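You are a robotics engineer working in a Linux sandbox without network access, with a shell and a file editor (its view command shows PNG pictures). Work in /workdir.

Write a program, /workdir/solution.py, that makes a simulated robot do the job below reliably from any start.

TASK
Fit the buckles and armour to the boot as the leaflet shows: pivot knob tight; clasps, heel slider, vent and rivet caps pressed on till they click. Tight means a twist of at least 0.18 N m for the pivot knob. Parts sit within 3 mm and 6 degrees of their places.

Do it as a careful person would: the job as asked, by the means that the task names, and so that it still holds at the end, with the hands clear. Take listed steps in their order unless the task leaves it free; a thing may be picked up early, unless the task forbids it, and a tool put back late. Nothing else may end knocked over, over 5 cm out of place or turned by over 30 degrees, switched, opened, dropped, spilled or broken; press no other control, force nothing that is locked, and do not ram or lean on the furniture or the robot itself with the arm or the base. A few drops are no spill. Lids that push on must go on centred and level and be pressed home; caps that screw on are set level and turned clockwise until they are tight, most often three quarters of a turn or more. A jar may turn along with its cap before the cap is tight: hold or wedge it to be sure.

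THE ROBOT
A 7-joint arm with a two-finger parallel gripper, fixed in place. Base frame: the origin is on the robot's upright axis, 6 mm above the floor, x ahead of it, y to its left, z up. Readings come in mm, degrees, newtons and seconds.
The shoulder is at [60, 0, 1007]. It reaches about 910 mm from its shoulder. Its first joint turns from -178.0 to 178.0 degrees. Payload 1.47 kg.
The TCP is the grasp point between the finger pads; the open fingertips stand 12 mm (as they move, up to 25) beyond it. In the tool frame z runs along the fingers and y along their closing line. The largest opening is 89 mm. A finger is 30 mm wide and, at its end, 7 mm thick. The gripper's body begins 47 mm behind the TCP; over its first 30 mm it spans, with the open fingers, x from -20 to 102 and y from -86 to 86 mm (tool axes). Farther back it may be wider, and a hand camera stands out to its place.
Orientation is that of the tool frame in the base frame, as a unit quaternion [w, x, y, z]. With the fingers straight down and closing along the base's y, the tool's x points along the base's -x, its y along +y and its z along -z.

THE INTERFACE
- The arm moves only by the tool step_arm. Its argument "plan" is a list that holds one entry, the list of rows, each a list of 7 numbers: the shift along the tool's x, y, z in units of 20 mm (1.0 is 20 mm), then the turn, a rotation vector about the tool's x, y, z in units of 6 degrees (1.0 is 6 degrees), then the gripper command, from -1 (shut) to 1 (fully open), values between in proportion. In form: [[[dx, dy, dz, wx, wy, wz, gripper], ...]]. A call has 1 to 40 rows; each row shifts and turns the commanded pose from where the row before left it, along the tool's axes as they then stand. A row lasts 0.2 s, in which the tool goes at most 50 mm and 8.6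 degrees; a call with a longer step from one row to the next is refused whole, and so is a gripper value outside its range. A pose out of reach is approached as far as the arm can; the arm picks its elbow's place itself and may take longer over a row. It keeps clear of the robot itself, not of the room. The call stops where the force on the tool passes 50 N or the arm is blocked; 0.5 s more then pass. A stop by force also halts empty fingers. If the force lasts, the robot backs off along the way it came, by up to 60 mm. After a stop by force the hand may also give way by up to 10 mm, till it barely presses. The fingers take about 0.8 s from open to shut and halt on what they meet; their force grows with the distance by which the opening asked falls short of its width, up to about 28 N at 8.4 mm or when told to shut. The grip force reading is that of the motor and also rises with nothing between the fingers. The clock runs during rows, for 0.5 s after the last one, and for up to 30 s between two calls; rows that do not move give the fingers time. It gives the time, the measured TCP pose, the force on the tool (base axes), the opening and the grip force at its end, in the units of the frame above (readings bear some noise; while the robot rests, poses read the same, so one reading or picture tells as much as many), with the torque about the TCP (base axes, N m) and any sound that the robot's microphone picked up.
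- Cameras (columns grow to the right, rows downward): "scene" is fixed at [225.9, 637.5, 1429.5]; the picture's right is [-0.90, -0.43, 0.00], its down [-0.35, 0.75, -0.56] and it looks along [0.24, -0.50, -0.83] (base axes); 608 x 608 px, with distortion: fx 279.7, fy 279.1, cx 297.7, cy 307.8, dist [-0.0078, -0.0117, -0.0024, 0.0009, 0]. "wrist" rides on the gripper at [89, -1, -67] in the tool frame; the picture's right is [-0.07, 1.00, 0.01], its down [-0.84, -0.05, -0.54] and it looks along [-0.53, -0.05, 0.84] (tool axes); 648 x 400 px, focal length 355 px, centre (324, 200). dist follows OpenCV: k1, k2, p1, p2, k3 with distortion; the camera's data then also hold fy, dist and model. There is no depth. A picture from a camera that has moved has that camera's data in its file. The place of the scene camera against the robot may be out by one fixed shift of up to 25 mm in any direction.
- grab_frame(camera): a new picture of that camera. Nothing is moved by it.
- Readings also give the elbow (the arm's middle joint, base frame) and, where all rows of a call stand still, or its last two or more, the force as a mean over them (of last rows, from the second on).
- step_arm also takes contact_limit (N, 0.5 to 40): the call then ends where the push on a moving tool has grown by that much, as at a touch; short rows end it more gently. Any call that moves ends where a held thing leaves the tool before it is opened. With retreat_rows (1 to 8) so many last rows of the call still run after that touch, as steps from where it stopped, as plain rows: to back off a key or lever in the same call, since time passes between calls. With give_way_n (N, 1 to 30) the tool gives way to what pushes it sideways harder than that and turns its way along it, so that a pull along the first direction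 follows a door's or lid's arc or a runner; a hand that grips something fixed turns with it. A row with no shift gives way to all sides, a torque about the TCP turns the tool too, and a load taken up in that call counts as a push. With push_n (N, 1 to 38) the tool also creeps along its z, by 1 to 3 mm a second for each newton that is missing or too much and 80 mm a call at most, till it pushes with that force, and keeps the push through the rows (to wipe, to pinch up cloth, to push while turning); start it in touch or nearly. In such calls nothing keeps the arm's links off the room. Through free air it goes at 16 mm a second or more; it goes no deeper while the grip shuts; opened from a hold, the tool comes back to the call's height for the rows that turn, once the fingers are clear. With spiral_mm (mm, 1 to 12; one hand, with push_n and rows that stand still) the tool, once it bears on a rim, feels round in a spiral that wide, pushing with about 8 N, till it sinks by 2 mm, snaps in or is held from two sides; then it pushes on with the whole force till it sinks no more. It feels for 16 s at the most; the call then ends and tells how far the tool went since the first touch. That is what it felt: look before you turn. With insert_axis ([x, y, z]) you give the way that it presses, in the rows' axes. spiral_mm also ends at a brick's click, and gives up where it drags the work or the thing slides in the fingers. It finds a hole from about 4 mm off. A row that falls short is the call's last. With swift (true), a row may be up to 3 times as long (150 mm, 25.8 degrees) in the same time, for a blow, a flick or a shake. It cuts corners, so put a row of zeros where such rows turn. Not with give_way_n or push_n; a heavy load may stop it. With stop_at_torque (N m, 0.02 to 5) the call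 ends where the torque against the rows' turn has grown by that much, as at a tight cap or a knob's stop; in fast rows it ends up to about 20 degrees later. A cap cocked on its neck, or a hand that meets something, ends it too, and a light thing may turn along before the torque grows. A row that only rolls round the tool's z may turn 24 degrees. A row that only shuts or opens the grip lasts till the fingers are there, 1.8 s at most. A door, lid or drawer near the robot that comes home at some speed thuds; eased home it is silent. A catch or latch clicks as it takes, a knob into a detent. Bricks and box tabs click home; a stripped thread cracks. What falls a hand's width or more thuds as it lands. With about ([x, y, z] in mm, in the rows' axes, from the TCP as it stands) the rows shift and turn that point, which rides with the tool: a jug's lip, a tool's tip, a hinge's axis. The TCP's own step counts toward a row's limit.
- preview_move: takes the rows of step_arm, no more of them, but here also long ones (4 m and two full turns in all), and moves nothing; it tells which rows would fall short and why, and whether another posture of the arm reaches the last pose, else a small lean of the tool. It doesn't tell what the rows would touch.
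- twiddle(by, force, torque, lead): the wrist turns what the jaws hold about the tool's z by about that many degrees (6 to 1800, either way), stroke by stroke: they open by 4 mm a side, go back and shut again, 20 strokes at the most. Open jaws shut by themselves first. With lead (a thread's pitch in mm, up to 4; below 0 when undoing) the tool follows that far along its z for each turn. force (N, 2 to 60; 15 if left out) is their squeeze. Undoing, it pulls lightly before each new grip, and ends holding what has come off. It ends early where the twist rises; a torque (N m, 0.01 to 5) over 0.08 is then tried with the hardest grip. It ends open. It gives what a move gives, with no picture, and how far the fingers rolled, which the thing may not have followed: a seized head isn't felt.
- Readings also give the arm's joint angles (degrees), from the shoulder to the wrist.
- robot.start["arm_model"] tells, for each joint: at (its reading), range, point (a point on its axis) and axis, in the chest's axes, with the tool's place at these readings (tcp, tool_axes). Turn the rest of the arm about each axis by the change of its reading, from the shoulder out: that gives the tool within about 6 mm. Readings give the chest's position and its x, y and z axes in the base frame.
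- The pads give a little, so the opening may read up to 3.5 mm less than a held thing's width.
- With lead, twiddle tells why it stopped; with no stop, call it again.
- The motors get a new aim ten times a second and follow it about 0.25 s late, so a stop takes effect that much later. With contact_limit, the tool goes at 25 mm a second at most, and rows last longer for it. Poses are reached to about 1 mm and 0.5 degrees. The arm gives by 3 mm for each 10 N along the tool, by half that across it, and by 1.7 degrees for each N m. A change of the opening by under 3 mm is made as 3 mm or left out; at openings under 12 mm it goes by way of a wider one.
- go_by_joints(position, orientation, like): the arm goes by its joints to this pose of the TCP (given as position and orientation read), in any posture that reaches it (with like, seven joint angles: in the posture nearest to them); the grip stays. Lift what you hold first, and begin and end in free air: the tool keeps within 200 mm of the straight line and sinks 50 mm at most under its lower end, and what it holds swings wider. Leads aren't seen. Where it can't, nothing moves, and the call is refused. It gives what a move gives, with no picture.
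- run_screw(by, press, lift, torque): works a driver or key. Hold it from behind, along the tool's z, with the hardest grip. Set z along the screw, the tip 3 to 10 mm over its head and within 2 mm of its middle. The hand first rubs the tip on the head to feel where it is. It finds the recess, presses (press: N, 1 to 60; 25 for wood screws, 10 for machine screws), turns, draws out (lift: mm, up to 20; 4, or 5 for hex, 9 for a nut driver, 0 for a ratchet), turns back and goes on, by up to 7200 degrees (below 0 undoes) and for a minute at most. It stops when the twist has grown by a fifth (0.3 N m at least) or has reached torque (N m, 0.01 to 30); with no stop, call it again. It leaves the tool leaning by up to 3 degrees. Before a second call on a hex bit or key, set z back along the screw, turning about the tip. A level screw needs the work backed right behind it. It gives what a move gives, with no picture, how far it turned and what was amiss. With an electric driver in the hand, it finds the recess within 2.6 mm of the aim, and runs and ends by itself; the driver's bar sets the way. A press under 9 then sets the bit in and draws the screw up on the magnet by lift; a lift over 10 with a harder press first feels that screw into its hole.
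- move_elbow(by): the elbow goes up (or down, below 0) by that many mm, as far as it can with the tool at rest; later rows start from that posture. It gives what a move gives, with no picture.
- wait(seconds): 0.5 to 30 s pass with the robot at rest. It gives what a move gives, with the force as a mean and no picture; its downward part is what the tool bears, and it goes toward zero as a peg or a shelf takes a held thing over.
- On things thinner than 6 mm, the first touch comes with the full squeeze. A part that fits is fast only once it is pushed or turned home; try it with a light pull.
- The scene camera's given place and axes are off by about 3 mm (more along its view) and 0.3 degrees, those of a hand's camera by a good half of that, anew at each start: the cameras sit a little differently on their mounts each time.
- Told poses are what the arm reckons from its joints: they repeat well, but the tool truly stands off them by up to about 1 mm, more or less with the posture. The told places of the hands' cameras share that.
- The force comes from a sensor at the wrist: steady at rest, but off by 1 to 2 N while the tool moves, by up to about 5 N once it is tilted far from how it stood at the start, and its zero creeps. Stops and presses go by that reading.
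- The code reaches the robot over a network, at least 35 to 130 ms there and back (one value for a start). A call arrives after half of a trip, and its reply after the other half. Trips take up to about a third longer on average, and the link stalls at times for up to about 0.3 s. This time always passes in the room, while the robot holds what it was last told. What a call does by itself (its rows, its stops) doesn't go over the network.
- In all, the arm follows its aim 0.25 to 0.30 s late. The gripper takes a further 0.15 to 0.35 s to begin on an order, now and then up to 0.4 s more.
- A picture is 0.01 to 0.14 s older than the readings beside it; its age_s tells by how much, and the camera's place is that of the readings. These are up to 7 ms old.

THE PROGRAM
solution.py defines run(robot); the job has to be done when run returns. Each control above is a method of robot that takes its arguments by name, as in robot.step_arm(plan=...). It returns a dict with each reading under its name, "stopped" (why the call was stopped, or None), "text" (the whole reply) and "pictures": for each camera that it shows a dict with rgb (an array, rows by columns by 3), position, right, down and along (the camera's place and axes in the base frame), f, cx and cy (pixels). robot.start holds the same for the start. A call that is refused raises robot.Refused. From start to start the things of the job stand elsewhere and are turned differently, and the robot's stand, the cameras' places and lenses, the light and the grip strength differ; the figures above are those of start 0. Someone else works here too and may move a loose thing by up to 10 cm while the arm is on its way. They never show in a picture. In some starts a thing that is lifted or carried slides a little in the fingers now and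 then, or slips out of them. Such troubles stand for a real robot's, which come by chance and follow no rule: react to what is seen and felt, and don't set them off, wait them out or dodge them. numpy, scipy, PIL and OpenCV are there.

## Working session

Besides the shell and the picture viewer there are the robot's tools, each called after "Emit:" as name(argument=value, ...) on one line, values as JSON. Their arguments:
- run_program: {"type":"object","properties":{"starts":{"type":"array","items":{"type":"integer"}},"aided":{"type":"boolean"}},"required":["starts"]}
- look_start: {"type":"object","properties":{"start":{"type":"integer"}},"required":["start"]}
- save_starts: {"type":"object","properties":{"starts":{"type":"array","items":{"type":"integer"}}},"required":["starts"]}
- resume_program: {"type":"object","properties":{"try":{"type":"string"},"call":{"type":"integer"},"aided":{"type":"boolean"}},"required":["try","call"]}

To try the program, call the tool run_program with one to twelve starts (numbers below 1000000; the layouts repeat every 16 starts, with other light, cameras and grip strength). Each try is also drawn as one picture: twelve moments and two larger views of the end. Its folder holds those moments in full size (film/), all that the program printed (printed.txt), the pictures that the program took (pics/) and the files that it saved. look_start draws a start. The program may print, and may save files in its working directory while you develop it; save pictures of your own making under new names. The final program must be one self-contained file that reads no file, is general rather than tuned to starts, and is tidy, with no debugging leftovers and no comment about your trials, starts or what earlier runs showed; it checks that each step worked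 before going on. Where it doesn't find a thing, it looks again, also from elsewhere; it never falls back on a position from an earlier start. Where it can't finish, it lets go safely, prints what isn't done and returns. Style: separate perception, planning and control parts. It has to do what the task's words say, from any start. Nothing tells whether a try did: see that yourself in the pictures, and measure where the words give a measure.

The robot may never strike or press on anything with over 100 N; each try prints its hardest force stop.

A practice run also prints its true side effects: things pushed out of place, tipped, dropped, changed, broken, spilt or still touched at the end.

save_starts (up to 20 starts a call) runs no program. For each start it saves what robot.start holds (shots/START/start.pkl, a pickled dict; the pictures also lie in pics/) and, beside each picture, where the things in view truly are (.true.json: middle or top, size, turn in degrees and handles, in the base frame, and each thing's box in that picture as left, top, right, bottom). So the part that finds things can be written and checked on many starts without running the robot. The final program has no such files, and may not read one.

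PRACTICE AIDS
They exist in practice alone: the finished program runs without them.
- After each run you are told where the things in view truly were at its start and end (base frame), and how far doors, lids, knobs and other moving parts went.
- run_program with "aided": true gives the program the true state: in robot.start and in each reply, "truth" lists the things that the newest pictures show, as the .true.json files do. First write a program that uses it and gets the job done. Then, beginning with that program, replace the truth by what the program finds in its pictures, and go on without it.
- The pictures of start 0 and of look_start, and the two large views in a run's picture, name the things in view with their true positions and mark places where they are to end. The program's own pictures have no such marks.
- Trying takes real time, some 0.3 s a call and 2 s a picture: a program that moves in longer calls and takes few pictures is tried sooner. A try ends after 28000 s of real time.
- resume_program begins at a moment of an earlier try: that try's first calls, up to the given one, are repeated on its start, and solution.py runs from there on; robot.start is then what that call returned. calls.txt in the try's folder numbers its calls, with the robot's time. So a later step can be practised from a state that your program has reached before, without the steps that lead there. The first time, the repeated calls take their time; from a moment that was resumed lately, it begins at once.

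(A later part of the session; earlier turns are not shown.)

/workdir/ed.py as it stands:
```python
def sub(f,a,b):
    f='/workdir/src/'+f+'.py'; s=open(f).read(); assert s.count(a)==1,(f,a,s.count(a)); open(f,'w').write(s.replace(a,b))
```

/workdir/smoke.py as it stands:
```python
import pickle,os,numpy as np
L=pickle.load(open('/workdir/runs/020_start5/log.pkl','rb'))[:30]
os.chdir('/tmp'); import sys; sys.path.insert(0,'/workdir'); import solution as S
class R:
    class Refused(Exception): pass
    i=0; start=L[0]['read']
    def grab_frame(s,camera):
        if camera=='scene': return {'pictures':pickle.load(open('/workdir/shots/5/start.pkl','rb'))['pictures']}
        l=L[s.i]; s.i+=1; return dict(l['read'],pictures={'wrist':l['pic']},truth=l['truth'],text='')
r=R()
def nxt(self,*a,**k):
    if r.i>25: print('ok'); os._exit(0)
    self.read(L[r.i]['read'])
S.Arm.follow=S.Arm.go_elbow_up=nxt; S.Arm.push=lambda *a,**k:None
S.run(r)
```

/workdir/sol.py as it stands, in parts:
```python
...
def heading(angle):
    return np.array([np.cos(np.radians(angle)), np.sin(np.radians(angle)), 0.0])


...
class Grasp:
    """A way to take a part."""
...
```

```bash
cd /workdir && cat src/c3_parts.py; cat build.py; cat x3.py
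```

```text
# ======================================================================================
# Perception: the loose parts
# ======================================================================================

BOOT_SHADE = 0.6    # by this much the boot's tone is darker than the table's


def visible_edges(shape, scale, pose, view):
    """The edge points that the view can show, in the part's frame, with directions and flags."""
    points, directions, face_a, face_b, sharp, mark = shape.edges
    points = points * scale
    to_eye = unit(pose.inverse()(view.camera.p) - points)
    a, b = (face_a * to_eye).sum(1), (face_b * to_eye).sum(1)
    up = pose.upper_side
    if shape.shiny:
        keep = np.maximum(face_a @ up, face_b @ up) > 0.99
    else:
        flank = np.maximum(a, b) * abs(shape.size @ up) / view.pixel_size(pose.p)
        keep = ((a > 0) != (b > 0)) | ((a > 0) & sharp)
        keep &= (points @ up > (points @ up).min() + 0.01) | (flank > 3.0)
    keep = np.where(mark, a > 0.4, keep) & view.sees(pose(points))
    return points[keep], directions[keep], mark[keep]


def edge_normals(view, pose, points, directions):
    pixels = view.project(pose(points))
    along = unit(view.project(pose(points + 0.1 * directions)) - pixels)
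    return pixels, np.column_stack([-along[:, 1], along[:, 0]])


def edge_strength(view, pixels, normals, mark, sigma):
    """The contrast across edges; a mark's brightness counts only where it is the darker side."""
    gx, gy = view.gradient(sigma)
    slope = sample(gx, pixels) * normals[..., :1] + sample(gy, pixels) * normals[..., 1:]
    grey = slope.mean(-1)
    colour = 1.4 * norm(slope - grey[..., None])
    return np.hypot(np.where(mark, np.maximum(grey, 0), grey), colour)


def search_pose(views, shape, scale, pose, shifts, spins):
    """The best of all given shifts of a part and turns about its middle, both in its own axes."""
    edges = [[a[::2] for a in visible_edges(shape, scale, pose, view)] for view in views]
    moves, middle = shifts @ pose.R.T, shape.centre * scale
    best, best_score = pose, 0.0
    for spin in spins:
        tried, score = pose @ Pose(middle, turn(*spin)) @ Pose(-middle), np.zeros(len(moves))
        for view, (points, directions, mark) in zip(views, edges):
            normals = edge_normals(view, tried, points, directions)[1]
            strength = edge_strength(view, view.project(tried(points) + moves[:, None]), normals, mark, 1.3)
            score += (strength / (strength + 0.06)).sum(1)
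        if score.max() > best_score:
            best, best_score = tried.shifted(moves[score.argmax()]), score.max()
    return best


def match_edges(view, shape, scale, pose, reach):
    """For each visible edge point: the picture's edge next to it, its normal and a weight."""
    points, directions, mark = visible_edges(shape, scale, pose, view)
    pixels, normals = edge_normals(view, pose, points, directions)
    steps = span(reach, 0.25)
    profile = edge_strength(view, pixels + steps[:, None, None] * normals, normals, mark, 0.8)
    profile = np.pad(profile, ((0, 0), (0, 1)))
    profile = cv2.GaussianBlur(profile, (1, 13), 0, sigmaY=2.0)[:, :-1]
    best = (profile * np.exp(-(steps[:, None] / reach) ** 2)).argmax(0)
    column = np.arange(len(points))
    for _ in range(4):
        best = np.clip(best, 1, len(steps) - 2)
        best += np.argmax([profile[best + k, column] for k in (-1, 0, 1)], axis=0) - 1
    inside = (best > 0) & (best < len(steps) - 1)
    before, top, after = (profile[np.clip(best, 1, len(steps) - 2) + k, column] for k in (-1, 0, 1))
    between = np.clip((after - before) / np.maximum(4 * top - 2 * (before + after), 1e-9), -1, 1)
    found = pixels + (steps[best] + 0.25 * between)[:, None] * normals
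    return points, found, normals, inside * top ** 2 / (top ** 2 + 0.035 ** 2), mark


def fit_pose(views, shape, scale, pose, free, reaches=(3.0, 2.0, 1.5)):
    """Refines the listed freedoms of a pose; gives it with the share of edges that agree."""
    def misses(x):
        move = np.zeros(6)
        move[free] = x
        moved = pose @ small_move(move)
        return moved, np.concatenate([((view.project(moved(points)) - found) * normals).sum(1)
                                      for view, (points, found, normals, _, _) in zip(views, matches)])

    for reach in reaches:
        matches = [match_edges(view, shape, scale, pose, reach) for view in views]
        weight = np.concatenate([match[3] for match in matches])
        if len(weight) < 8:
            return pose, 0.0
        x = np.zeros(len(free))
        miss = misses(x)[1]
        jacobian = np.column_stack([(misses(0.1 * e)[1] - miss) / 0.1 for e in np.eye(len(free))])
        for soft in (reach, reach / 2, reach / 4, reach / 4):
            trust = weight / (1 + ((miss + jacobian @ x) / soft) ** 2)
            normal = jacobian.T @ (jacobian * trust[:, None]) + 0.01 * np.eye(len(free))
            x = -np.linalg.solve(normal, jacobian.T @ (trust * miss))
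        pose, miss = misses(x)
    agreement = weight * np.exp(-(miss / 1.2) ** 2)
    mark = np.concatenate([match[4] for match in matches])
    shares = [agreement[group].mean() for group in (mark, ~mark) if group.sum() > 3]
    return pose, float(np.prod(shares) ** (1 / len(shares)))


@dataclass(eq=False)
class Part:
    """A part where it was last seen."""

    kind: Kind
    pose: Pose
    scale: float
    score: float = 1.0
    astray: bool = False    # it doesn't lie upright where such parts are kept

    @property
    def centre(self):
        return self.pose(self.kind.shape.centre * self.scale)

    @property
    def corners(self):
        return self.pose(self.kind.shape.corners * self.scale)

    @property
    def points(self):
        return self.pose(self.kind.shape.edges[0] * self.scale)

    @cached_property
    def box(self):
        """A level frame under the part, x along its length, and its size in that frame."""
        shape = self.kind.shape
        upright = abs(self.pose.upper_side).argmax()
        axes = [axis for axis in range(3) if axis != upright] + [upright]
        size = shape.size[axes] * self.scale
        length = self.pose.R[:, axes[0]] if shape.period or upright == 2 else np.cross(self.pose.R[:, 2], UP)
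        return level(self.centre - size[2] / 2 * UP, bearing(length)), size

    @property
    def normal(self):
        """The normal of its upper face, or the vertical for a round part on its side."""
        side = self.pose.upper_side
        return self.pose.R @ side if self.kind.shape.period or side[2] else UP

    @property
    def is_blank(self):
        """Whether the side that is turned up bears no marks."""
        return not self.kind.shape.from_above(self.pose.upper_side)[1].any()

    def moved(self, by):
        return replace(self, pose=by @ self.pose)

    def covers(self, point):
        frame, size = self.box
        return bool((abs((point - self.centre) @ frame.R) < size / 2 + 2)[:2].all())

    def overlaps(self, other):
        return self.covers(other.centre) or other.covers(self.centre)


def has_colour(colour, tone, ground):
    """Whether tones are of a named colour, given the brightness of what lies around."""
    red, yellow = tone[..., 0] - tone[..., 1], tone[..., 1] - tone[..., 2]
    light = tone.mean(-1) - ground
    plain = (abs(red) < 0.22) & (abs(yellow) < 0.28)
    return {"red": red > 0.4,
            "yellow": (red < 0.45) & (yellow > 0.45),
            "black": plain & (light < -0.33),
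            "grey": plain & (light > -0.55),
            "white": plain & (light > -0.2)}[colour]


def looks_right(view, part, on_boot=False):
    """Whether the part has its colour, and that ends at the outline; less so if the edges fit well."""
    shape, spill = part.kind.shape, max(0.12, part.score - 0.5)
    ring = shape.edges[0][shape.from_above(part.pose.upper_side)[0]] * part.scale
    outward = ring - ring.mean(0)
    body = np.vstack([ring - share * outward for share in (0.15, 0.25, 0.4)])
    tone = np.median(sample(view.tone, view.project(part.pose(body))), axis=0)
    around = sample(view.tone, view.project(part.pose(ring + 12 * unit(outward)))).mean(-1)
    colour, ground = part.kind.colour, np.percentile(around, 65) + on_boot * BOOT_SHADE
    if not has_colour(colour, tone, ground):
        return False
    if colour in ("grey", "white") or on_boot:
        return True
    outside = np.ones(view.clear.shape, np.uint8)
    cv2.fillConvexPoly(outside, cv2.convexHull(np.round(view.project(part.corners)).astype(np.int32)), 0)
    margin = 1.5 + 1.5 / view.pixel_size(part.centre)
    rim = (abs(cv2.distanceTransform(outside, cv2.DIST_L2, 3) - margin) < 0.7) & (view.clear > 0)
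    if colour == "black":
        ground = tone.mean() + 0.55
    return bool(rim.any() and has_colour(colour, view.tone[rim], ground).mean() < spill)


def slot_match(view, shape, scale, pose):
    """How well the middle line of the top shows the row of slots, and blank ends beside it."""
    end, _, top = shape.rings[-1].max(0)
    xs = span(end - 1.5, 0.25)
    pattern = np.minimum(abs(xs[:, None] - shape.slots).min(1), SLOT_PITCH / 2)
    line = pose(grid(xs, span(2, 1), [top]) * scale).reshape(len(xs), -1, 3)
    shown = view.sees(line).all(1)
    profile = sample(view.tone, view.project(line)).mean((1, 2))
    a, b = (shown * (ys - np.polyval(np.polyfit(xs, ys, 2, w=shown + 1e-3), xs)) for ys in (profile, pattern))
    return float(unit(a) @ unit(b))


def refit(view, part, reach=3.0, spin=6.0):
    """The part as the view shows it on the same level, close to where it is thought to be."""
    shape = part.kind.shape
    step = float(np.clip(1.5 * view.pixel_size(part.centre), 0.7, 1.5))
    *free, upright = np.argsort(abs(part.pose.upper_side))
    turns = bool(shape.period or upright != 2)
    shifts = grid(span(reach, step), span(reach, step)) @ np.eye(3)[free]
    spins = span(spin * turns, 2)[:, None] * np.eye(3)[upright]
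    pose = search_pose([view], shape, part.scale, part.pose, shifts, spins)
    if len(shape.slots) and pose.tilt < 45:
        options = {k: pose @ Pose([k * SLOT_PITCH * part.scale, 0.0, 0.0]) for k in span(2, 1)}
        pose = options[max(options, key=lambda k: slot_match(view, shape, part.scale, options[k]) - 0.03 * abs(k))]
    pose, score = fit_pose([view], shape, part.scale, pose, free + [3 + upright] * turns)
    return replace(part, pose=pose, score=score)


def refit_held(view, held):
    """A part that is squared up between the fingers, as far down them as the view shows it."""
    view, shape = view.halved, held.kind.shape
    slides = (span(3.6, 0.6)[:, None] - 1.8) * UP
    pose = search_pose([view], shape, held.scale, view.tool @ held.pose, slides, [(0, 0, 0)])
    pose, score = fit_pose([view], shape, held.scale, pose, [2])
    return replace(held, pose=view.tool.inverse() @ pose, score=score)


def show_seated(views, part):
    """Whether the views show a part's outline where it is meant to be."""
    shape = part.kind.shape.plain
    free = [0, 1] + [2] * (len(views) > 1) + [5] * bool(shape.period)
    pose, score = fit_pose(views, shape, part.scale, part.pose, free)
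    off = pose.p - part.pose.p
    return score > 0.33 and norm(off[:2]) < 2.2 and abs(off[2]) < 3.0 and pose.angle_to(part.pose) < 4.5


def hides(view, part, point, margin=0.0):
    """Whether a point shows within a part's outline, or nearer to it than the margin."""
    outline = cv2.convexHull(view.project(part.corners).astype(np.float32))
    return cv2.pointPolygonTest(outline, tuple(view.project(point)), True) > -margin / view.pixel_size(point)


class Overhead:
    """A view of things on one level, redrawn as if from straight above."""

    STEP = 1.5

    def __init__(self, view, boot, centre, reach, height=0.0):
        self.view, self.scale, self.on_boot = view, boot.scale, height == SEAT
        self.floor = boot.table + height * boot.scale
        self.places, self.tone, self.valid = view.plan(self.floor + 12, centre, reach, self.STEP)
        gx, gy = slopes(blur(self.tone, 0.6))
        doubled = ((gx + 1j * gy) ** 2).mean(-1)
        doubled *= cv2.erode(self.valid.astype(np.uint8), np.ones((5, 5), np.uint8)) / (abs(doubled) + 0.04 ** 2)
        self.edge_directions = [blur(image.astype(np.float32), 0.6) for image in (doubled.real, doubled.imag)]
        around = cv2.medianBlur((self.tone.mean(-1) * 40).astype(np.uint8), 41) / 40.0
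        self.ground = around + self.on_boot * BOOT_SHADE

    def outline_scores(self, points, along, period):
        """How well an outline fits at each cell, and at which turn it fits best."""
        points, along = (a[:, :2] @ [1, 1j] for a in (points / self.STEP, along))
        half = int(abs(points).max()) + 1
        yaws = np.arange(0, period or 1, min(15.0, 180.0 / half))
        scores = []
        for spin in np.exp(1j * np.radians(yaws)):
            kernel = np.zeros((2 * half + 1,) * 2, complex)
            cells = np.round(points * spin) + half * (1 + 1j)
            np.add.at(kernel, (cells.imag.astype(int), cells.real.astype(int)), -(along * spin) ** 2)
            scores.append(sum(cv2.filter2D(image, -1, weights.astype(np.float32) / (abs(along) ** 2).sum())
                              for image, weights in zip(self.edge_directions, (kernel.real, kernel.imag))))
        return np.max(scores, axis=0), yaws[np.argmax(scores, axis=0)]

    def guesses(self, kind, attitude, levels, most):
        """Parts that may lie here in that attitude, on one of the levels over the floor."""
        shape, scale = kind.shape, self.scale
        tinted = (has_colour(kind.colour, self.tone, self.ground) & self.valid).astype(np.float32)
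        tinted = blur(tinted, 0.3 * abs(attitude @ shape.size)[:2].min() / self.STEP) > 0.25
        if not tinted.any():
            return
        points, along = (a @ attitude.T for a in shape.edges[:2])
        outline, marks = shape.from_above(attitude[2])
        period = shape.period if abs(attitude[2, 2]) > 0.5 else 360
        score, yaw = self.outline_scores(points[outline | marks] * scale, along[outline | marks], period)
        bottom, rim = points[:, 2].min() * scale, points[outline, 2].mean() * scale
        for cell in zip(*peaks(score * tinted, 2, 0.25, most)):
            for flip, floor in product((0, 180) if period == 360 else (0,), self.floor + np.array(levels)):
                spot = self.view.on_plane(self.view.project(self.places[cell]), floor + rim - bottom)
                middle = level(spot - rim * UP, yaw[cell])(attitude @ shape.centre * scale)
                pose = Pose(middle, turn(z=yaw[cell] + flip) @ attitude) @ Pose(-shape.centre * scale)
                yield Part(kind, pose, scale)


def find_parts(view, kinds, boot, centre, reach):
    """All parts of the given kinds that the view shows lying upright where they are kept."""
    overhead, found = Overhead(view, boot, centre, reach), []
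    for kind in kinds:
        for guess in overhead.guesses(kind, turn(), kind.levels, 14):
            part = refit(view, guess, reach=4.5)
            if part.score > 0.35 and view.sees(part.corners).mean() > 0.8 and looks_right(view, part):
                found.append(part)
    return best_apart(found)


def refit_freely(views, part, depth=18.0):
    """The part at any height and lean that the views agree on; the first shows it about as given."""
    shape, pose = part.kind.shape, part.pose
    ray = unit(part.centre - views[0].camera.p)
    for shifts, spins in ((span(depth, 2)[:, None] * ray, grid(span(24, 12), span(24, 12), [0])),
                          (grid(*[span(4, 2)] * 3), np.vstack([[0, 0, 0], np.diag([8, 8, 4]), -np.diag([8, 8, 4])]))):
        pose = search_pose(views, shape, part.scale, pose, shifts @ pose.R, spins @ pose.R)
    free = [0, 1, 2, 3, 4, 5] if shape.period else [0, 1, 2, 3, 4]
    pose, score = fit_pose(views, shape, part.scale, pose, free)
    return replace(part, pose=pose, score=score, astray=True)


def is_ribbed(views, strap):
    """Whether a strap shows the fine ribs of its upper side."""
    xs = np.arange(-36, 19, 0.25)
    face = strap.pose(grid(xs, span(4, 1), [2.5 + 2.5 * strap.pose.upper_side[2]]) * strap.scale)
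    pitches = RIB_PITCH / np.array([1.0, 0.65, 0.75, 0.82, 1.18, 1.3])
    profiles = np.array([sample(view.tone, view.project(face)).reshape(len(xs), -1).mean(1) for view in views])
    profiles = (profiles - profiles.mean(1, keepdims=True)) * np.hanning(len(xs)) / len(xs)
    ripples = abs(profiles @ np.exp(2j * np.pi * xs[:, None] / pitches))
    return bool((ripples[:, 0] > 2.5 * ripples[:, 1:].mean(1) + 0.0006).any())


def evidence(views, part):
    """How much speaks for a part's pose; a blank face says less than a marked one."""
    up = part.pose.upper_side
    if part.kind is STRAP and up[2] and is_ribbed(views, part) != (up[2] > 0):
        return part.score / 2
    return np.sqrt(0.3 * part.score) if part.is_blank else part.score


def may_be(stray, part):
    """Whether what seems a stray may well be a known part."""
    apart = stray.centre - part.centre
    colours = {thing.kind.colour.replace("white", "grey") for thing in (stray, part)}
    alike = len(colours) == 1 and abs(apart[2]) < 0.4 * (stray.box[1] + part.box[1])[2]
    return norm(apart) < 5 or (stray.overlaps(part) and (alike or (stray.is_blank and norm(apart) < 25)))


def find_strays(views, kind, bench, centre, reach, hints):
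    """Every way in which the views may show a part of this kind on the table, the holder or the boot."""
    holder = bench.boot.place(at_height(HOLDER_POST, HOLDER_TOP).mean(0))
    areas = ((centre, reach, 0.0), (centre, reach, SEAT), (holder, 30.0, HOLDER_TOP))
    for first, (middle, within, height) in product(views, areas):
        overhead = Overhead(first, bench.boot, middle, within + 0.7 * kind.shape.size[0], height)
        guesses = [replace(hint, score=1.0) for hint in hints if -20 < hint.centre[2] - overhead.floor < 66]
        for attitude in kind.attitudes:
            guesses += filter(bench.can_lie, overhead.guesses(kind, attitude, [0.0], 2 + int(reach / 40)))
        for guess in guesses:
            showing = [view for view in sorted(views, key=lambda view: view is not first)
                       if view.sees(guess.centre) and not bench.hides(view.camera.p, guess.centre)]
            if first in showing and len(showing) > 1 and looks_right(first, guess, overhead.on_boot):
                part = refit_freely(showing, guess)
                if part.score > 0.35 and looks_right(first, part, overhead.on_boot):
                    yield replace(part, score=evidence(showing, part))


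def likely_strays(views, kind, bench, centre, reach, hints=()):
    """The strays that aren't known yet, best first; in doubt they lie as hinted, or upright."""
    upper_side = hints[0].pose.upper_side if hints else UP
    parts = [replace(part, score=part.score + 0.04 * (part.pose.upper_side @ upper_side > 0))
             for part in find_strays(views, kind, bench, centre, reach, hints)
             if norm((part.centre - centre) * FLAT) < 1.3 * reach and bench.is_new(part)]
    return best_apart([part for part in parts if part.score > 0.42])


def rolls(part):
    """The part on each of its four long sides."""
    middle = part.kind.shape.centre * part.scale
    return [replace(part, pose=part.pose @ Pose(middle, turn(x=roll)) @ Pose(-middle)) for roll in range(0, 360, 90)]


def slot_evidence(views, part, bench):
    """How much speaks for slots on the side that is taken for the top; middling if it is unseen."""
    facing = [view for view in views if unit(view.camera.p - part.centre) @ part.pose.R[:, 2] > 0.35
              and view.sees(part.centre) and not bench.hides(view.camera.p, part.centre)]
    return max((slot_match(view, part.kind.shape, part.scale, part.pose @ Pose(shift))
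                for view, shift in product(facing, grid(span(4, 1), span(2, 2), [0]))), default=0.55)


def settled(views, stray, boot):
    """A stray as an ordinary part, if it lies upright where such parts are kept."""
    if stray.pose.tilt > 15:
        return stray
    parts = [part for view in views for part in find_parts(view, [stray.kind], boot, stray.centre, 90)
             if norm(part.centre - stray.centre) < 2.5]
    return max(parts, key=lambda part: part.score, default=stray)


def best_apart(parts):
    """Of parts that claim the same place, the one that explains the most."""
    kept = []
    for part in sorted(parts, key=lambda p: -p.score * p.kind.shape.size[0] ** 0.2):
        if not any(part.overlaps(other) for other in kept):
            kept.append(part)
    return kept


def stereo_points(views):
    """Points in the room, from features that two of the views share."""
    sift, matcher = cv2.SIFT_create(contrastThreshold=0.02), cv2.BFMatcher()
    features = [(view, *sift.detectAndCompute(view.rgb.mean(-1).astype(np.uint8), view.clear.astype(np.uint8)))
                for view in views]
    points = [np.zeros((0, 3))]
    for (a, keys_a, looks_a), (b, keys_b, looks_b) in combinations(features, 2):
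        base = b.camera.p - a.camera.p
        if min(len(keys_a), len(keys_b)) < 10 or norm(base) < 60:
            continue
        pairs = [m for m, n in matcher.knnMatch(looks_a, looks_b, k=2) if m.distance < 0.8 * n.distance]
        if not pairs:
            continue
        ray_a = unit(a.rays(np.array([keys_a[m.queryIdx].pt for m in pairs])))
        ray_b = unit(b.rays(np.array([keys_b[m.trainIdx].pt for m in pairs])))
        across = np.cross(ray_a, ray_b)
        depth = (np.cross(base, ray_b) * across).sum(1) / np.maximum(norm(across) ** 2, 1e-9)
        meet = (abs(unit(across) @ base) < 2.5) & (depth > 80)
        points.append((a.camera.p + depth[:, None] * ray_a)[meet])
    return np.vstack(points)


def find_leaflet(views, boot):
    """Points that cover the leaflet's leaning face, or None if the views don't show it."""
    points = stereo_points(views)
    local = boot.local(points)
    off_boot = np.array([boot.depth_in(BOOT_OUTLINE, point) < -15 for point in points], bool)
    points = points[off_boot & (local[:, 2] > 20) & (local[:, 2] < 300) & (norm(local) < 750)]
    if len(points) < 40:
        return None
    trios = points[np.random.default_rng(0).integers(len(points), size=(3, 600))]
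    normals = unit(np.cross(trios[1] - trios[0], trios[2] - trios[0]))
    near = abs(points @ normals.T - (trios[0] * normals).sum(1)) < 3.0
    near &= (abs(normals[:, 2]) < 0.8) & (norm(normals) > 0.5)
    points = points[near[:, near.sum(0).argmax()]]
    if len(points) < 40:
        return None
    middle = points.mean(0)
    normal = np.linalg.svd(points - middle, full_matrices=False)[2][2]
    across = unit(np.cross(normal, UP))
    rise = np.cross(across, normal)
    side = (points - middle) @ across
    heights = np.arange(0, 275 * boot.scale, 7) + boot.table - middle[2]
    return middle + grid(np.arange(side.min() - 40, side.max() + 40, 8), heights) @ [across, rise / rise[2]]


import sys,glob
def build(extra=(),out='solution.py'):
    s=''.join(open(f).read() for f in sorted(glob.glob('/workdir/src/*.py')))
    for e in extra: s+='\n\n'+open(e).read()
    open('/workdir/'+out,'w').write(s.rstrip('\n')+'\n')
if __name__=='__main__': build(sys.argv[1:]); build((),'sol.py')
run=logged(run)
```

```bash
cd /workdir && cp -r src src_v32 && python3 build.py && python3 -u smoke.py && awk 'length>120' solution.py | wc -l && awk 'length>120 {print FILENAME": "FNR": "length}' solution.py; wc -l solution.py; tail -20 solution.py
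```

```text
ratchet strap: it has shifted in the fingers
ok
1
solution.py: 1418: 122
2250 solution.py
            try:
                self.picker.empty_hand()
                return
            except Trouble as trouble:
                print(f"withdrawing: {trouble}")


def run(robot):
    fitter = None
    try:
        arm = Arm(robot)
        fitter = Fitter(arm, Bench(measure_boot(arm, find_boot(arm))))
        fitter.lookout.survey()
        fitter.fit_all()
        print("All parts are fitted.")
    except Trouble as trouble:
        undone = fitter.bench.undone() if fitter else STEPS
        print(f"Stopped, as {trouble}. Not fitted: {', '.join(kind.name for kind, _ in undone)}.")
    if fitter:
        fitter.withdraw()
```

```bash
cd /workdir && python3 - <<'E'
from ed import sub
sub('d_plan','''    across = [Grasp(yaw, along * heading(yaw)[0], (width + 20 * abs(heading(skew)[1])) / heading(skew)[0], 0.0, skew=skew)
''','''    across = [Grasp(yaw, along * heading(yaw)[0], (width + 20 * abs(heading(skew)[1])) / heading(skew)[0], 0.0,
                    skew=skew)
''')
E
python3 build.py && python3 -u smoke.py
```

```text
ratchet strap: it has shifted in the fingers
ok
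```

Emit:
run_program(starts=[100,101,102,103,104,105,106,107])

```text
start 100: the program ran to its end; ended at 1288 s after 595 calls; force stops 0; side effects: none; picture: runs/033_start100/film.png
truly, at the start (base frame, mm): ratchet strap middle [419.0, 332.0, 762.0], turned -107.0 degrees; buckle frame middle [728.0, -284.0, 752.0], turned -71.0 degrees; ratchet strap middle [404.0, 281.0, 762.0], turned -107.0 degrees; buckle frame middle [531.0, 329.0, 752.0], turned -81.0 degrees; ratchet strap middle [389.0, 230.0, 762.0], turned -107.0 degrees; buckle frame middle [541.0, 265.0, 752.0], turned -53.0 degrees; ankle pad middle [484.0, -312.0, 751.0], turned -110.0 degrees; ankle guard middle [560.0, -364.0, 751.0], turned -87.0 degrees; toe slider middle [507.0, -512.0, 752.0], turned -89.0 degrees; buckle clasp middle [451.0, 391.0, 755.0], turned -64.0 degrees; buckle clasp middle [517.0, -17.0, 755.0], turned -46.0 degrees; buckle clasp middle [454.0, -405.0, 755.0], turned 160.0 degrees; pivot knob middle [489.0, -89.0, 754.0], turned -117.0 degrees; heel slider middle [390.0, 144.0, 754.0], turned -57.0 degrees; air vent middle [728.0, -382.0, 753.0], turned -42.0 degrees; rivet cap middle [513.0, -550.0, 753.0], turned -49.0 degrees
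truly, at the end (base frame, mm): ratchet strap middle [566.0, 86.0, 870.0], turned -87.0 degrees; buckle frame middle [622.0, -17.0, 878.0], turned -87.0 degrees; ratchet strap middle [572.0, -19.0, 870.0], turned -87.0 degrees; buckle frame middle [619.0, 36.0, 878.0], turned -87.0 degrees; ratchet strap middle [569.0, 33.0, 870.0], turned -87.0 degrees; buckle frame middle [617.0, 88.0, 878.0], turned -87.0 degrees; ankle pad middle [601.0, -129.0, 872.0], turned -126.0 degrees; ankle guard middle [600.0, -113.0, 880.0], turned -89.0 degrees; toe slider middle [465.0, -202.0, 873.0], turned -87.0 degrees; buckle clasp middle [617.0, 88.0, 886.0], turned -86.0 degrees; buckle clasp middle [620.0, 36.0, 886.0], turned 93.0 degrees; buckle clasp middle [623.0, -17.0, 886.0], turned -87.0 degrees; pivot knob middle [601.0, -128.0, 892.0], turned -142.0 degrees; heel slider middle [634.0, -192.0, 875.0], turned -87.0 degrees; air vent middle [541.0, -191.0, 874.0], turned -87.0 degrees; rivet cap middle [445.0, -203.0, 885.0], turned -41.0 degrees
pivot knob: it is no longer where it was
All parts are fitted.

start 101: the program ran to its end; ended at 1300 s after 596 calls; force stops 0; side effects: none; picture: runs/033_start101/film.png
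truly, at the start (base frame, mm): ratchet strap middle [58.0, 617.0, 765.0], turned -29.0 degrees; buckle frame middle [260.0, 710.0, 755.0], turned -52.0 degrees; ratchet strap middle [101.0, 593.0, 765.0], turned -29.0 degrees; buckle frame middle [245.0, 487.0, 755.0], turned -85.0 degrees; ratchet strap middle [144.0, 570.0, 765.0], turned -29.0 degrees; buckle frame middle [752.0, 156.0, 755.0], turned 131.0 degrees; ankle pad middle [640.0, 74.0, 754.0], turned -18.0 degrees; ankle guard middle [577.0, 176.0, 754.0], turned -9.0 degrees; toe slider middle [759.0, 49.0, 755.0], turned -40.0 degrees; buckle clasp middle [323.0, 426.0, 758.0], turned -39.0 degrees; buckle clasp middle [358.0, 365.0, 758.0], turned -48.0 degrees; buckle clasp middle [437.0, 326.0, 758.0], turned -42.0 degrees; pivot knob middle [591.0, -2.0, 757.0], turned -30.0 degrees; heel slider middle [670.0, 206.0, 757.0], turned -16.0 degrees; air vent middle [653.0, 3.0, 756.0], turned 144.0 degrees; rivet cap middle [260.0, 637.0, 756.0], turned -16.0 degrees
truly, at the end (base frame, mm): ratchet strap middle [364.0, 483.0, 878.0], turned -44.0 degrees; buckle frame middle [400.0, 521.0, 886.0], turned -44.0 degrees; ratchet strap middle [442.0, 408.0, 878.0], turned -44.0 degrees; buckle frame middle [478.0, 445.0, 886.0], turned 136.0 degrees; ratchet strap middle [403.0, 445.0, 878.0], turned -44.0 degrees; buckle frame middle [440.0, 483.0, 886.0], turned 135.0 degrees; ankle guard middle [530.0, 354.0, 889.0], turned -44.0 degrees; toe slider middle [489.0, 191.0, 881.0], turned -44.0 degrees; buckle clasp middle [400.0, 521.0, 894.0], turned -44.0 degrees; buckle clasp middle [439.0, 483.0, 894.0], turned -44.0 degrees; buckle clasp middle [479.0, 445.0, 894.0], turned 136.0 degrees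; heel slider middle [612.0, 319.0, 883.0], turned -44.0 degrees; air vent middle [540.0, 254.0, 882.0], turned 136.0 degrees; rivet cap middle [475.0, 176.0, 893.0], turned -89.0 degrees; rivet cap middle [503.0, 206.0, 893.0], turned 28.0 degrees
All parts are fitted.

start 102: the program ran to its end; ended at 1698 s after 804 calls; force stops 0; side effects: none; picture: runs/033_start102/film.png
truly, at the start (base frame, mm): ratchet strap middle [26.0, 592.0, 759.0], turned -21.0 degrees; buckle frame middle [80.0, 702.0, 750.0], turned -19.0 degrees; ratchet strap middle [72.0, 575.0, 759.0], turned -21.0 degrees; buckle frame middle [164.0, 686.0, 750.0], turned -59.0 degrees; ratchet strap middle [119.0, 557.0, 759.0], turned -21.0 degrees; buckle frame middle [205.0, 626.0, 750.0], turned -60.0 degrees; ankle pad middle [539.0, 77.0, 748.0], turned -60.0 degrees; ankle guard middle [645.0, 177.0, 749.0], turned -71.0 degrees; toe slider middle [682.0, 103.0, 750.0], turned -62.0 degrees; buckle clasp middle [336.0, 377.0, 752.0], turned -3.0 degrees; buckle clasp middle [303.0, 267.0, 752.0], turned 5.0 degrees; buckle clasp middle [412.0, 269.0, 752.0], turned -60.0 degrees; pivot knob middle [591.0, 120.0, 751.0], turned -57.0 degrees; heel slider middle [566.0, 204.0, 751.0], turned -3.0 degrees; air vent middle [723.0, 394.0, 750.0], turned -10.0 degrees; rivet cap middle [610.0, 19.0, 750.0], turned -29.0 degrees
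truly, at the end (base frame, mm): ratchet strap middle [358.0, 471.0, 869.0], turned -40.0 degrees; buckle frame middle [432.0, 476.0, 877.0], turned -40.0 degrees; ratchet strap middle [317.0, 505.0, 869.0], turned -40.0 degrees; buckle frame middle [350.0, 544.0, 877.0], turned 140.0 degrees; ratchet strap middle [399.0, 437.0, 869.0], turned -40.0 degrees; buckle frame middle [391.0, 510.0, 877.0], turned -40.0 degrees; ankle pad middle [501.0, 383.0, 871.0], turned -85.0 degrees; ankle guard middle [489.0, 392.0, 879.0], turned -40.0 degrees; toe slider middle [461.0, 231.0, 872.0], turned -40.0 degrees; buckle clasp middle [351.0, 545.0, 885.0], turned -39.0 degrees; buckle clasp middle [432.0, 476.0, 885.0], turned -40.0 degrees; buckle clasp middle [391.0, 511.0, 885.0], turned 140.0 degrees; pivot knob middle [500.0, 383.0, 891.0], turned -60.0 degrees; heel slider middle [570.0, 364.0, 874.0], turned 140.0 degrees; air vent middle [505.0, 295.0, 873.0], turned -40.0 degrees; rivet cap middle [473.0, 246.0, 884.0], turned 5.0 degrees
buckle frame: it slipped out of the fingers
buckle clasp: it is no longer where it was
buckle clasp: it slipped out of the fingers
buckle clasp: it has shifted in the fingers
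heel slider: it slipped out of the fingers
All parts are fitted.

start 103: the program ran to its end; ended at 1343 s after 614 calls; force stops 0; side effects: none; picture: runs/033_start103/film.png
truly, at the start (base frame, mm): ratchet strap middle [45.0, 618.0, 764.0], turned -49.0 degrees; buckle frame middle [303.0, 360.0, 754.0], turned 158.0 degrees; ratchet strap middle [76.0, 582.0, 764.0], turned -49.0 degrees; buckle frame middle [-9.0, 701.0, 754.0], turned 119.0 degrees; ratchet strap middle [108.0, 546.0, 764.0], turned -49.0 degrees; buckle frame middle [680.0, 70.0, 754.0], turned 115.0 degrees; ankle pad middle [482.0, 98.0, 753.0], turned -50.0 degrees; ankle guard middle [571.0, 171.0, 753.0], turned -72.0 degrees; toe slider middle [230.0, 672.0, 754.0], turned 111.0 degrees; buckle clasp middle [214.0, 503.0, 757.0], turned -70.0 degrees; buckle clasp middle [159.0, 700.0, 757.0], turned -56.0 degrees; buckle clasp middle [370.0, 345.0, 757.0], turned -8.0 degrees; pivot knob middle [751.0, 193.0, 756.0], turned -36.0 degrees; heel slider middle [647.0, 220.0, 756.0], turned -22.0 degrees; air vent middle [570.0, 41.0, 755.0], turned -58.0 degrees; rivet cap middle [622.0, 13.0, 754.0], turned -62.0 degrees
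truly, at the end (base frame, mm): ratchet strap middle [338.0, 488.0, 878.0], turned -44.0 degrees; buckle frame middle [335.0, 565.0, 887.0], turned 136.0 degrees; ratchet strap middle [299.0, 527.0, 878.0], turned -44.0 degrees; buckle frame middle [375.0, 527.0, 887.0], turned -44.0 degrees; ratchet strap middle [378.0, 451.0, 878.0], turned -43.0 degrees; buckle frame middle [415.0, 489.0, 887.0], turned 136.0 degrees; ankle pad middle [480.0, 388.0, 880.0], turned -47.0 degrees; ankle guard middle [468.0, 398.0, 889.0], turned -44.0 degrees; toe slider middle [427.0, 233.0, 881.0], turned 136.0 degrees; buckle clasp middle [336.0, 565.0, 895.0], turned 137.0 degrees; buckle clasp middle [375.0, 527.0, 895.0], turned -44.0 degrees; buckle clasp middle [415.0, 489.0, 895.0], turned 137.0 degrees; pivot knob middle [479.0, 388.0, 901.0], turned -55.0 degrees; heel slider middle [550.0, 363.0, 883.0], turned -44.0 degrees; air vent middle [478.0, 297.0, 882.0], turned -44.0 degrees; rivet cap middle [413.0, 218.0, 893.0], turned -56.0 degrees
buckle frame: it is no longer where it was
All parts are fitted.

start 104: the program ran to its end; ended at 1658 s after 782 calls; force stops 0; side effects: none; picture: runs/033_start104/film.png
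truly, at the start (base frame, mm): ratchet strap middle [42.0, 596.0, 751.0], turned -46.0 degrees; buckle frame middle [145.0, 701.0, 742.0], turned -28.0 degrees; ratchet strap middle [76.0, 561.0, 751.0], turned -46.0 degrees; buckle frame middle [543.0, -44.0, 742.0], turned 163.0 degrees; ratchet strap middle [109.0, 526.0, 751.0], turned -46.0 degrees; buckle frame middle [202.0, 611.0, 742.0], turned -37.0 degrees; ankle pad middle [492.0, 46.0, 741.0], turned -35.0 degrees; ankle guard middle [578.0, 78.0, 741.0], turned -54.0 degrees; toe slider middle [637.0, 5.0, 742.0], turned -99.0 degrees; buckle clasp middle [302.0, 356.0, 745.0], turned -18.0 degrees; buckle clasp middle [212.0, 325.0, 745.0], turned -51.0 degrees; buckle clasp middle [392.0, 261.0, 745.0], turned -104.0 degrees; pivot knob middle [753.0, 125.0, 744.0], turned -16.0 degrees; heel slider middle [655.0, 166.0, 744.0], turned -70.0 degrees; air vent middle [167.0, 471.0, 743.0], turned 167.0 degrees; rivet cap middle [533.0, -118.0, 742.0], turned -7.0 degrees
truly, at the end (base frame, mm): ratchet strap middle [330.0, 436.0, 871.0], turned -49.0 degrees; buckle frame middle [447.0, 387.0, 879.0], turned -49.0 degrees; ratchet strap middle [368.0, 393.0, 871.0], turned -49.0 degrees; buckle frame middle [372.0, 472.0, 879.0], turned 131.0 degrees; ratchet strap middle [405.0, 351.0, 871.0], turned -49.0 degrees; buckle frame middle [409.0, 429.0, 879.0], turned -49.0 degrees; ankle guard middle [492.0, 287.0, 882.0], turned -49.0 degrees; toe slider middle [435.0, 121.0, 874.0], turned -49.0 degrees; buckle clasp middle [372.0, 473.0, 888.0], turned -49.0 degrees; buckle clasp middle [447.0, 387.0, 888.0], turned 131.0 degrees; buckle clasp middle [409.0, 430.0, 888.0], turned -49.0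 degrees; heel slider middle [574.0, 244.0, 876.0], turned -49.0 degrees; air vent middle [494.0, 182.0, 875.0], turned 131.0 degrees; rivet cap middle [419.0, 107.0, 886.0], turned 24.0 degrees; rivet cap middle [452.0, 135.0, 886.0], turned 26.0 degrees
buckle clasp: the arm fell short
buckle clasp: it slipped out of the fingers
All parts are fitted.

start 105: the program ran to its end; ended at 1274 s after 606 calls; force stops 0; side effects: none; picture: runs/033_start105/film.png
truly, at the start (base frame, mm): ratchet strap middle [453.0, 265.0, 749.0], turned -58.0 degrees; buckle frame middle [597.0, 349.0, 739.0], turned -87.0 degrees; ratchet strap middle [479.0, 224.0, 749.0], turned -58.0 degrees; buckle frame middle [654.0, 218.0, 739.0], turned -74.0 degrees; ratchet strap middle [505.0, 182.0, 749.0], turned -58.0 degrees; buckle frame middle [646.0, 172.0, 739.0], turned -82.0 degrees; ankle pad middle [422.0, -358.0, 738.0], turned -61.0 degrees; ankle guard middle [498.0, -408.0, 738.0], turned -110.0 degrees; toe slider middle [477.0, -500.0, 739.0], turned -100.0 degrees; buckle clasp middle [482.0, 27.0, 741.0], turned -71.0 degrees; buckle clasp middle [409.0, -96.0, 741.0], turned -97.0 degrees; buckle clasp middle [388.0, -61.0, 741.0], turned -83.0 degrees; pivot knob middle [344.0, -456.0, 740.0], turned -57.0 degrees; heel slider middle [743.0, -368.0, 740.0], turned -78.0 degrees; air vent middle [675.0, -370.0, 740.0], turned -67.0 degrees; rivet cap middle [511.0, -592.0, 739.0], turned -79.0 degrees
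truly, at the end (base frame, mm): ratchet strap middle [575.0, -94.0, 853.0], turned -94.0 degrees; buckle frame middle [627.0, -47.0, 861.0], turned -94.0 degrees; ratchet strap middle [583.0, 7.0, 853.0], turned -93.0 degrees; buckle frame middle [624.0, -97.0, 861.0], turned -94.0 degrees; ratchet strap middle [579.0, -43.0, 853.0], turned -95.0 degrees; buckle frame middle [631.0, 3.0, 861.0], turned -94.0 degrees; ankle pad middle [589.0, -202.0, 855.0], turned -86.0 degrees; ankle guard middle [590.0, -188.0, 863.0], turned -94.0 degrees; toe slider middle [449.0, -256.0, 856.0], turned -94.0 degrees; buckle clasp middle [631.0, 4.0, 868.0], turned -94.0 degrees; buckle clasp middle [628.0, -47.0, 868.0], turned 86.0 degrees; buckle clasp middle [624.0, -97.0, 868.0], turned -94.0 degrees; pivot knob middle [589.0, -202.0, 874.0], turned 47.0 degrees; heel slider middle [613.0, -267.0, 858.0], turned -94.0 degrees; air vent middle [524.0, -255.0, 857.0], turned -94.0 degrees; rivet cap middle [430.0, -254.0, 867.0], turned -52.0 degrees
buckle clasp: it is no longer where it was
All parts are fitted.

start 106: the program ran to its end; ended at 1466 s after 667 calls; force stops 0; side effects: none; picture: runs/033_start106/film.png
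truly, at the start (base frame, mm): ratchet strap middle [559.0, -55.0, 761.0], turned -126.0 degrees; buckle frame middle [559.0, -229.0, 752.0], turned -131.0 degrees; ratchet strap middle [528.0, -98.0, 761.0], turned -126.0 degrees; buckle frame middle [636.0, -149.0, 752.0], turned -154.0 degrees; ratchet strap middle [497.0, -141.0, 761.0], turned -126.0 degrees; buckle frame middle [115.0, -719.0, 752.0], turned -142.0 degrees; ankle pad middle [110.0, -503.0, 751.0], turned -97.0 degrees; ankle guard middle [141.0, -602.0, 751.0], turned -92.0 degrees; toe slider middle [278.0, -403.0, 752.0], turned 32.0 degrees; buckle clasp middle [157.0, -783.0, 755.0], turned -105.0 degrees; buckle clasp middle [635.0, -262.0, 755.0], turned 88.0 degrees; buckle clasp middle [345.0, -385.0, 755.0], turned -167.0 degrees; pivot knob middle [60.0, -598.0, 754.0], turned -122.0 degrees; heel slider middle [327.0, -768.0, 754.0], turned -147.0 degrees; air vent middle [436.0, -283.0, 753.0], turned -118.0 degrees; rivet cap middle [16.0, -695.0, 752.0], turned -158.0 degrees
truly, at the end (base frame, mm): ratchet strap middle [477.0, -367.0, 871.0], turned -135.0 degrees; buckle frame middle [476.0, -440.0, 879.0], turned -134.0 degrees; ratchet strap middle [440.0, -404.0, 871.0], turned -134.0 degrees; buckle frame middle [439.0, -478.0, 879.0], turned -134.0 degrees; ratchet strap middle [403.0, -442.0, 871.0], turned -135.0 degrees; buckle frame middle [514.0, -403.0, 879.0], turned -135.0 degrees; ankle pad middle [341.0, -539.0, 873.0], turned -123.0 degrees; ankle guard middle [352.0, -528.0, 881.0], turned -134.0 degrees; toe slider middle [194.0, -487.0, 874.0], turned -134.0 degrees; buckle clasp middle [514.0, -403.0, 887.0], turned -134.0 degrees; buckle clasp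 middle [477.0, -441.0, 887.0], turned 46.0 degrees; buckle clasp middle [440.0, -478.0, 887.0], turned -134.0 degrees; pivot knob middle [341.0, -539.0, 893.0], turned 31.0 degrees; heel slider middle [317.0, -607.0, 876.0], turned -134.0 degrees; air vent middle [254.0, -537.0, 875.0], turned -134.0 degrees; rivet cap middle [208.0, -501.0, 886.0], turned -130.0 degrees
buckle clasp: it has shifted in the fingers
buckle clasp: it has shifted in the fingers
All parts are fitted.

start 107: the program ran to its end; ended at 1424 s after 623 calls; force stops 0; side effects: none; picture: runs/033_start107/film.png
truly, at the start (base frame, mm): ratchet strap middle [108.0, 518.0, 760.0], turned -37.0 degrees; buckle frame middle [206.0, 626.0, 751.0], turned -41.0 degrees; ratchet strap middle [150.0, 487.0, 760.0], turned -37.0 degrees; buckle frame middle [259.0, 592.0, 751.0], turned -64.0 degrees; ratchet strap middle [191.0, 456.0, 760.0], turned -37.0 degrees; buckle frame middle [292.0, 524.0, 751.0], turned -44.0 degrees; ankle pad middle [553.0, -21.0, 750.0], turned -27.0 degrees; ankle guard middle [635.0, 32.0, 750.0], turned -56.0 degrees; toe slider middle [702.0, -118.0, 751.0], turned -57.0 degrees; buckle clasp middle [236.0, 368.0, 754.0], turned -54.0 degrees; buckle clasp middle [333.0, 375.0, 754.0], turned -73.0 degrees; buckle clasp middle [423.0, 156.0, 754.0], turned -65.0 degrees; pivot knob middle [661.0, -48.0, 753.0], turned -61.0 degrees; heel slider middle [736.0, 163.0, 753.0], turned -79.0 degrees; air vent middle [639.0, 122.0, 752.0], turned -57.0 degrees; rivet cap middle [616.0, -96.0, 752.0], turned -63.0 degrees
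truly, at the end (base frame, mm): ratchet strap middle [438.0, 368.0, 881.0], turned -50.0 degrees; buckle frame middle [518.0, 360.0, 890.0], turned 130.0 degrees; ratchet strap middle [476.0, 324.0, 881.0], turned -50.0 degrees; buckle frame middle [444.0, 448.0, 890.0], turned -50.0 degrees; ratchet strap middle [402.0, 412.0, 881.0], turned -50.0 degrees; buckle frame middle [481.0, 404.0, 890.0], turned -50.0 degrees; ankle pad middle [573.0, 248.0, 882.0], turned 12.0 degrees; ankle guard middle [563.0, 261.0, 892.0], turned -50.0 degrees; toe slider middle [503.0, 94.0, 884.0], turned -50.0 degrees; buckle clasp middle [481.0, 404.0, 898.0], turned 130.0 degrees; buckle clasp middle [444.0, 448.0, 898.0], turned -50.0 degrees; buckle clasp middle [518.0, 360.0, 898.0], turned 130.0 degrees; pivot knob middle [573.0, 248.0, 904.0], turned -85.0 degrees; heel slider middle [644.0, 214.0, 886.0], turned -50.0 degrees; air vent middle [562.0, 154.0, 885.0], turned -50.0 degrees; rivet cap middle [519.0, 107.0, 896.0], turned -36.0 degrees
buckle frame: the fingers missed it
buckle frame: it slipped out of the fingers
All parts are fitted.
```

```bash
cd /workdir; ls runs/033_start102 runs/033_start102/film; grep -c . runs/033_start102/calls.txt; grep -n -i 'twiddle' runs/033_start102/calls.txt | cut -c1-300; tail -3 runs/033_start102/calls.txt | cut -c1-300
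```

```text
runs/033_start102:
calls.txt
film
film.png
pics
printed.txt
solution.py

runs/033_start102/film:
00_0s.png
01_45s.png
02_97s.png
03_147s.png
04_239s.png
05_376s.png
06_597s.png
07_789s.png
08_976s.png
09_1144s.png
10_1447s.png
11_1698s.png
804
600:600 1224.5 s twiddle
602:602 1276.7 s twiddle
604:604 1304.6 s twiddle
802 1696.5 s step_arm
803 1697.3 s step_arm
804 1698.2 s step_arm
```

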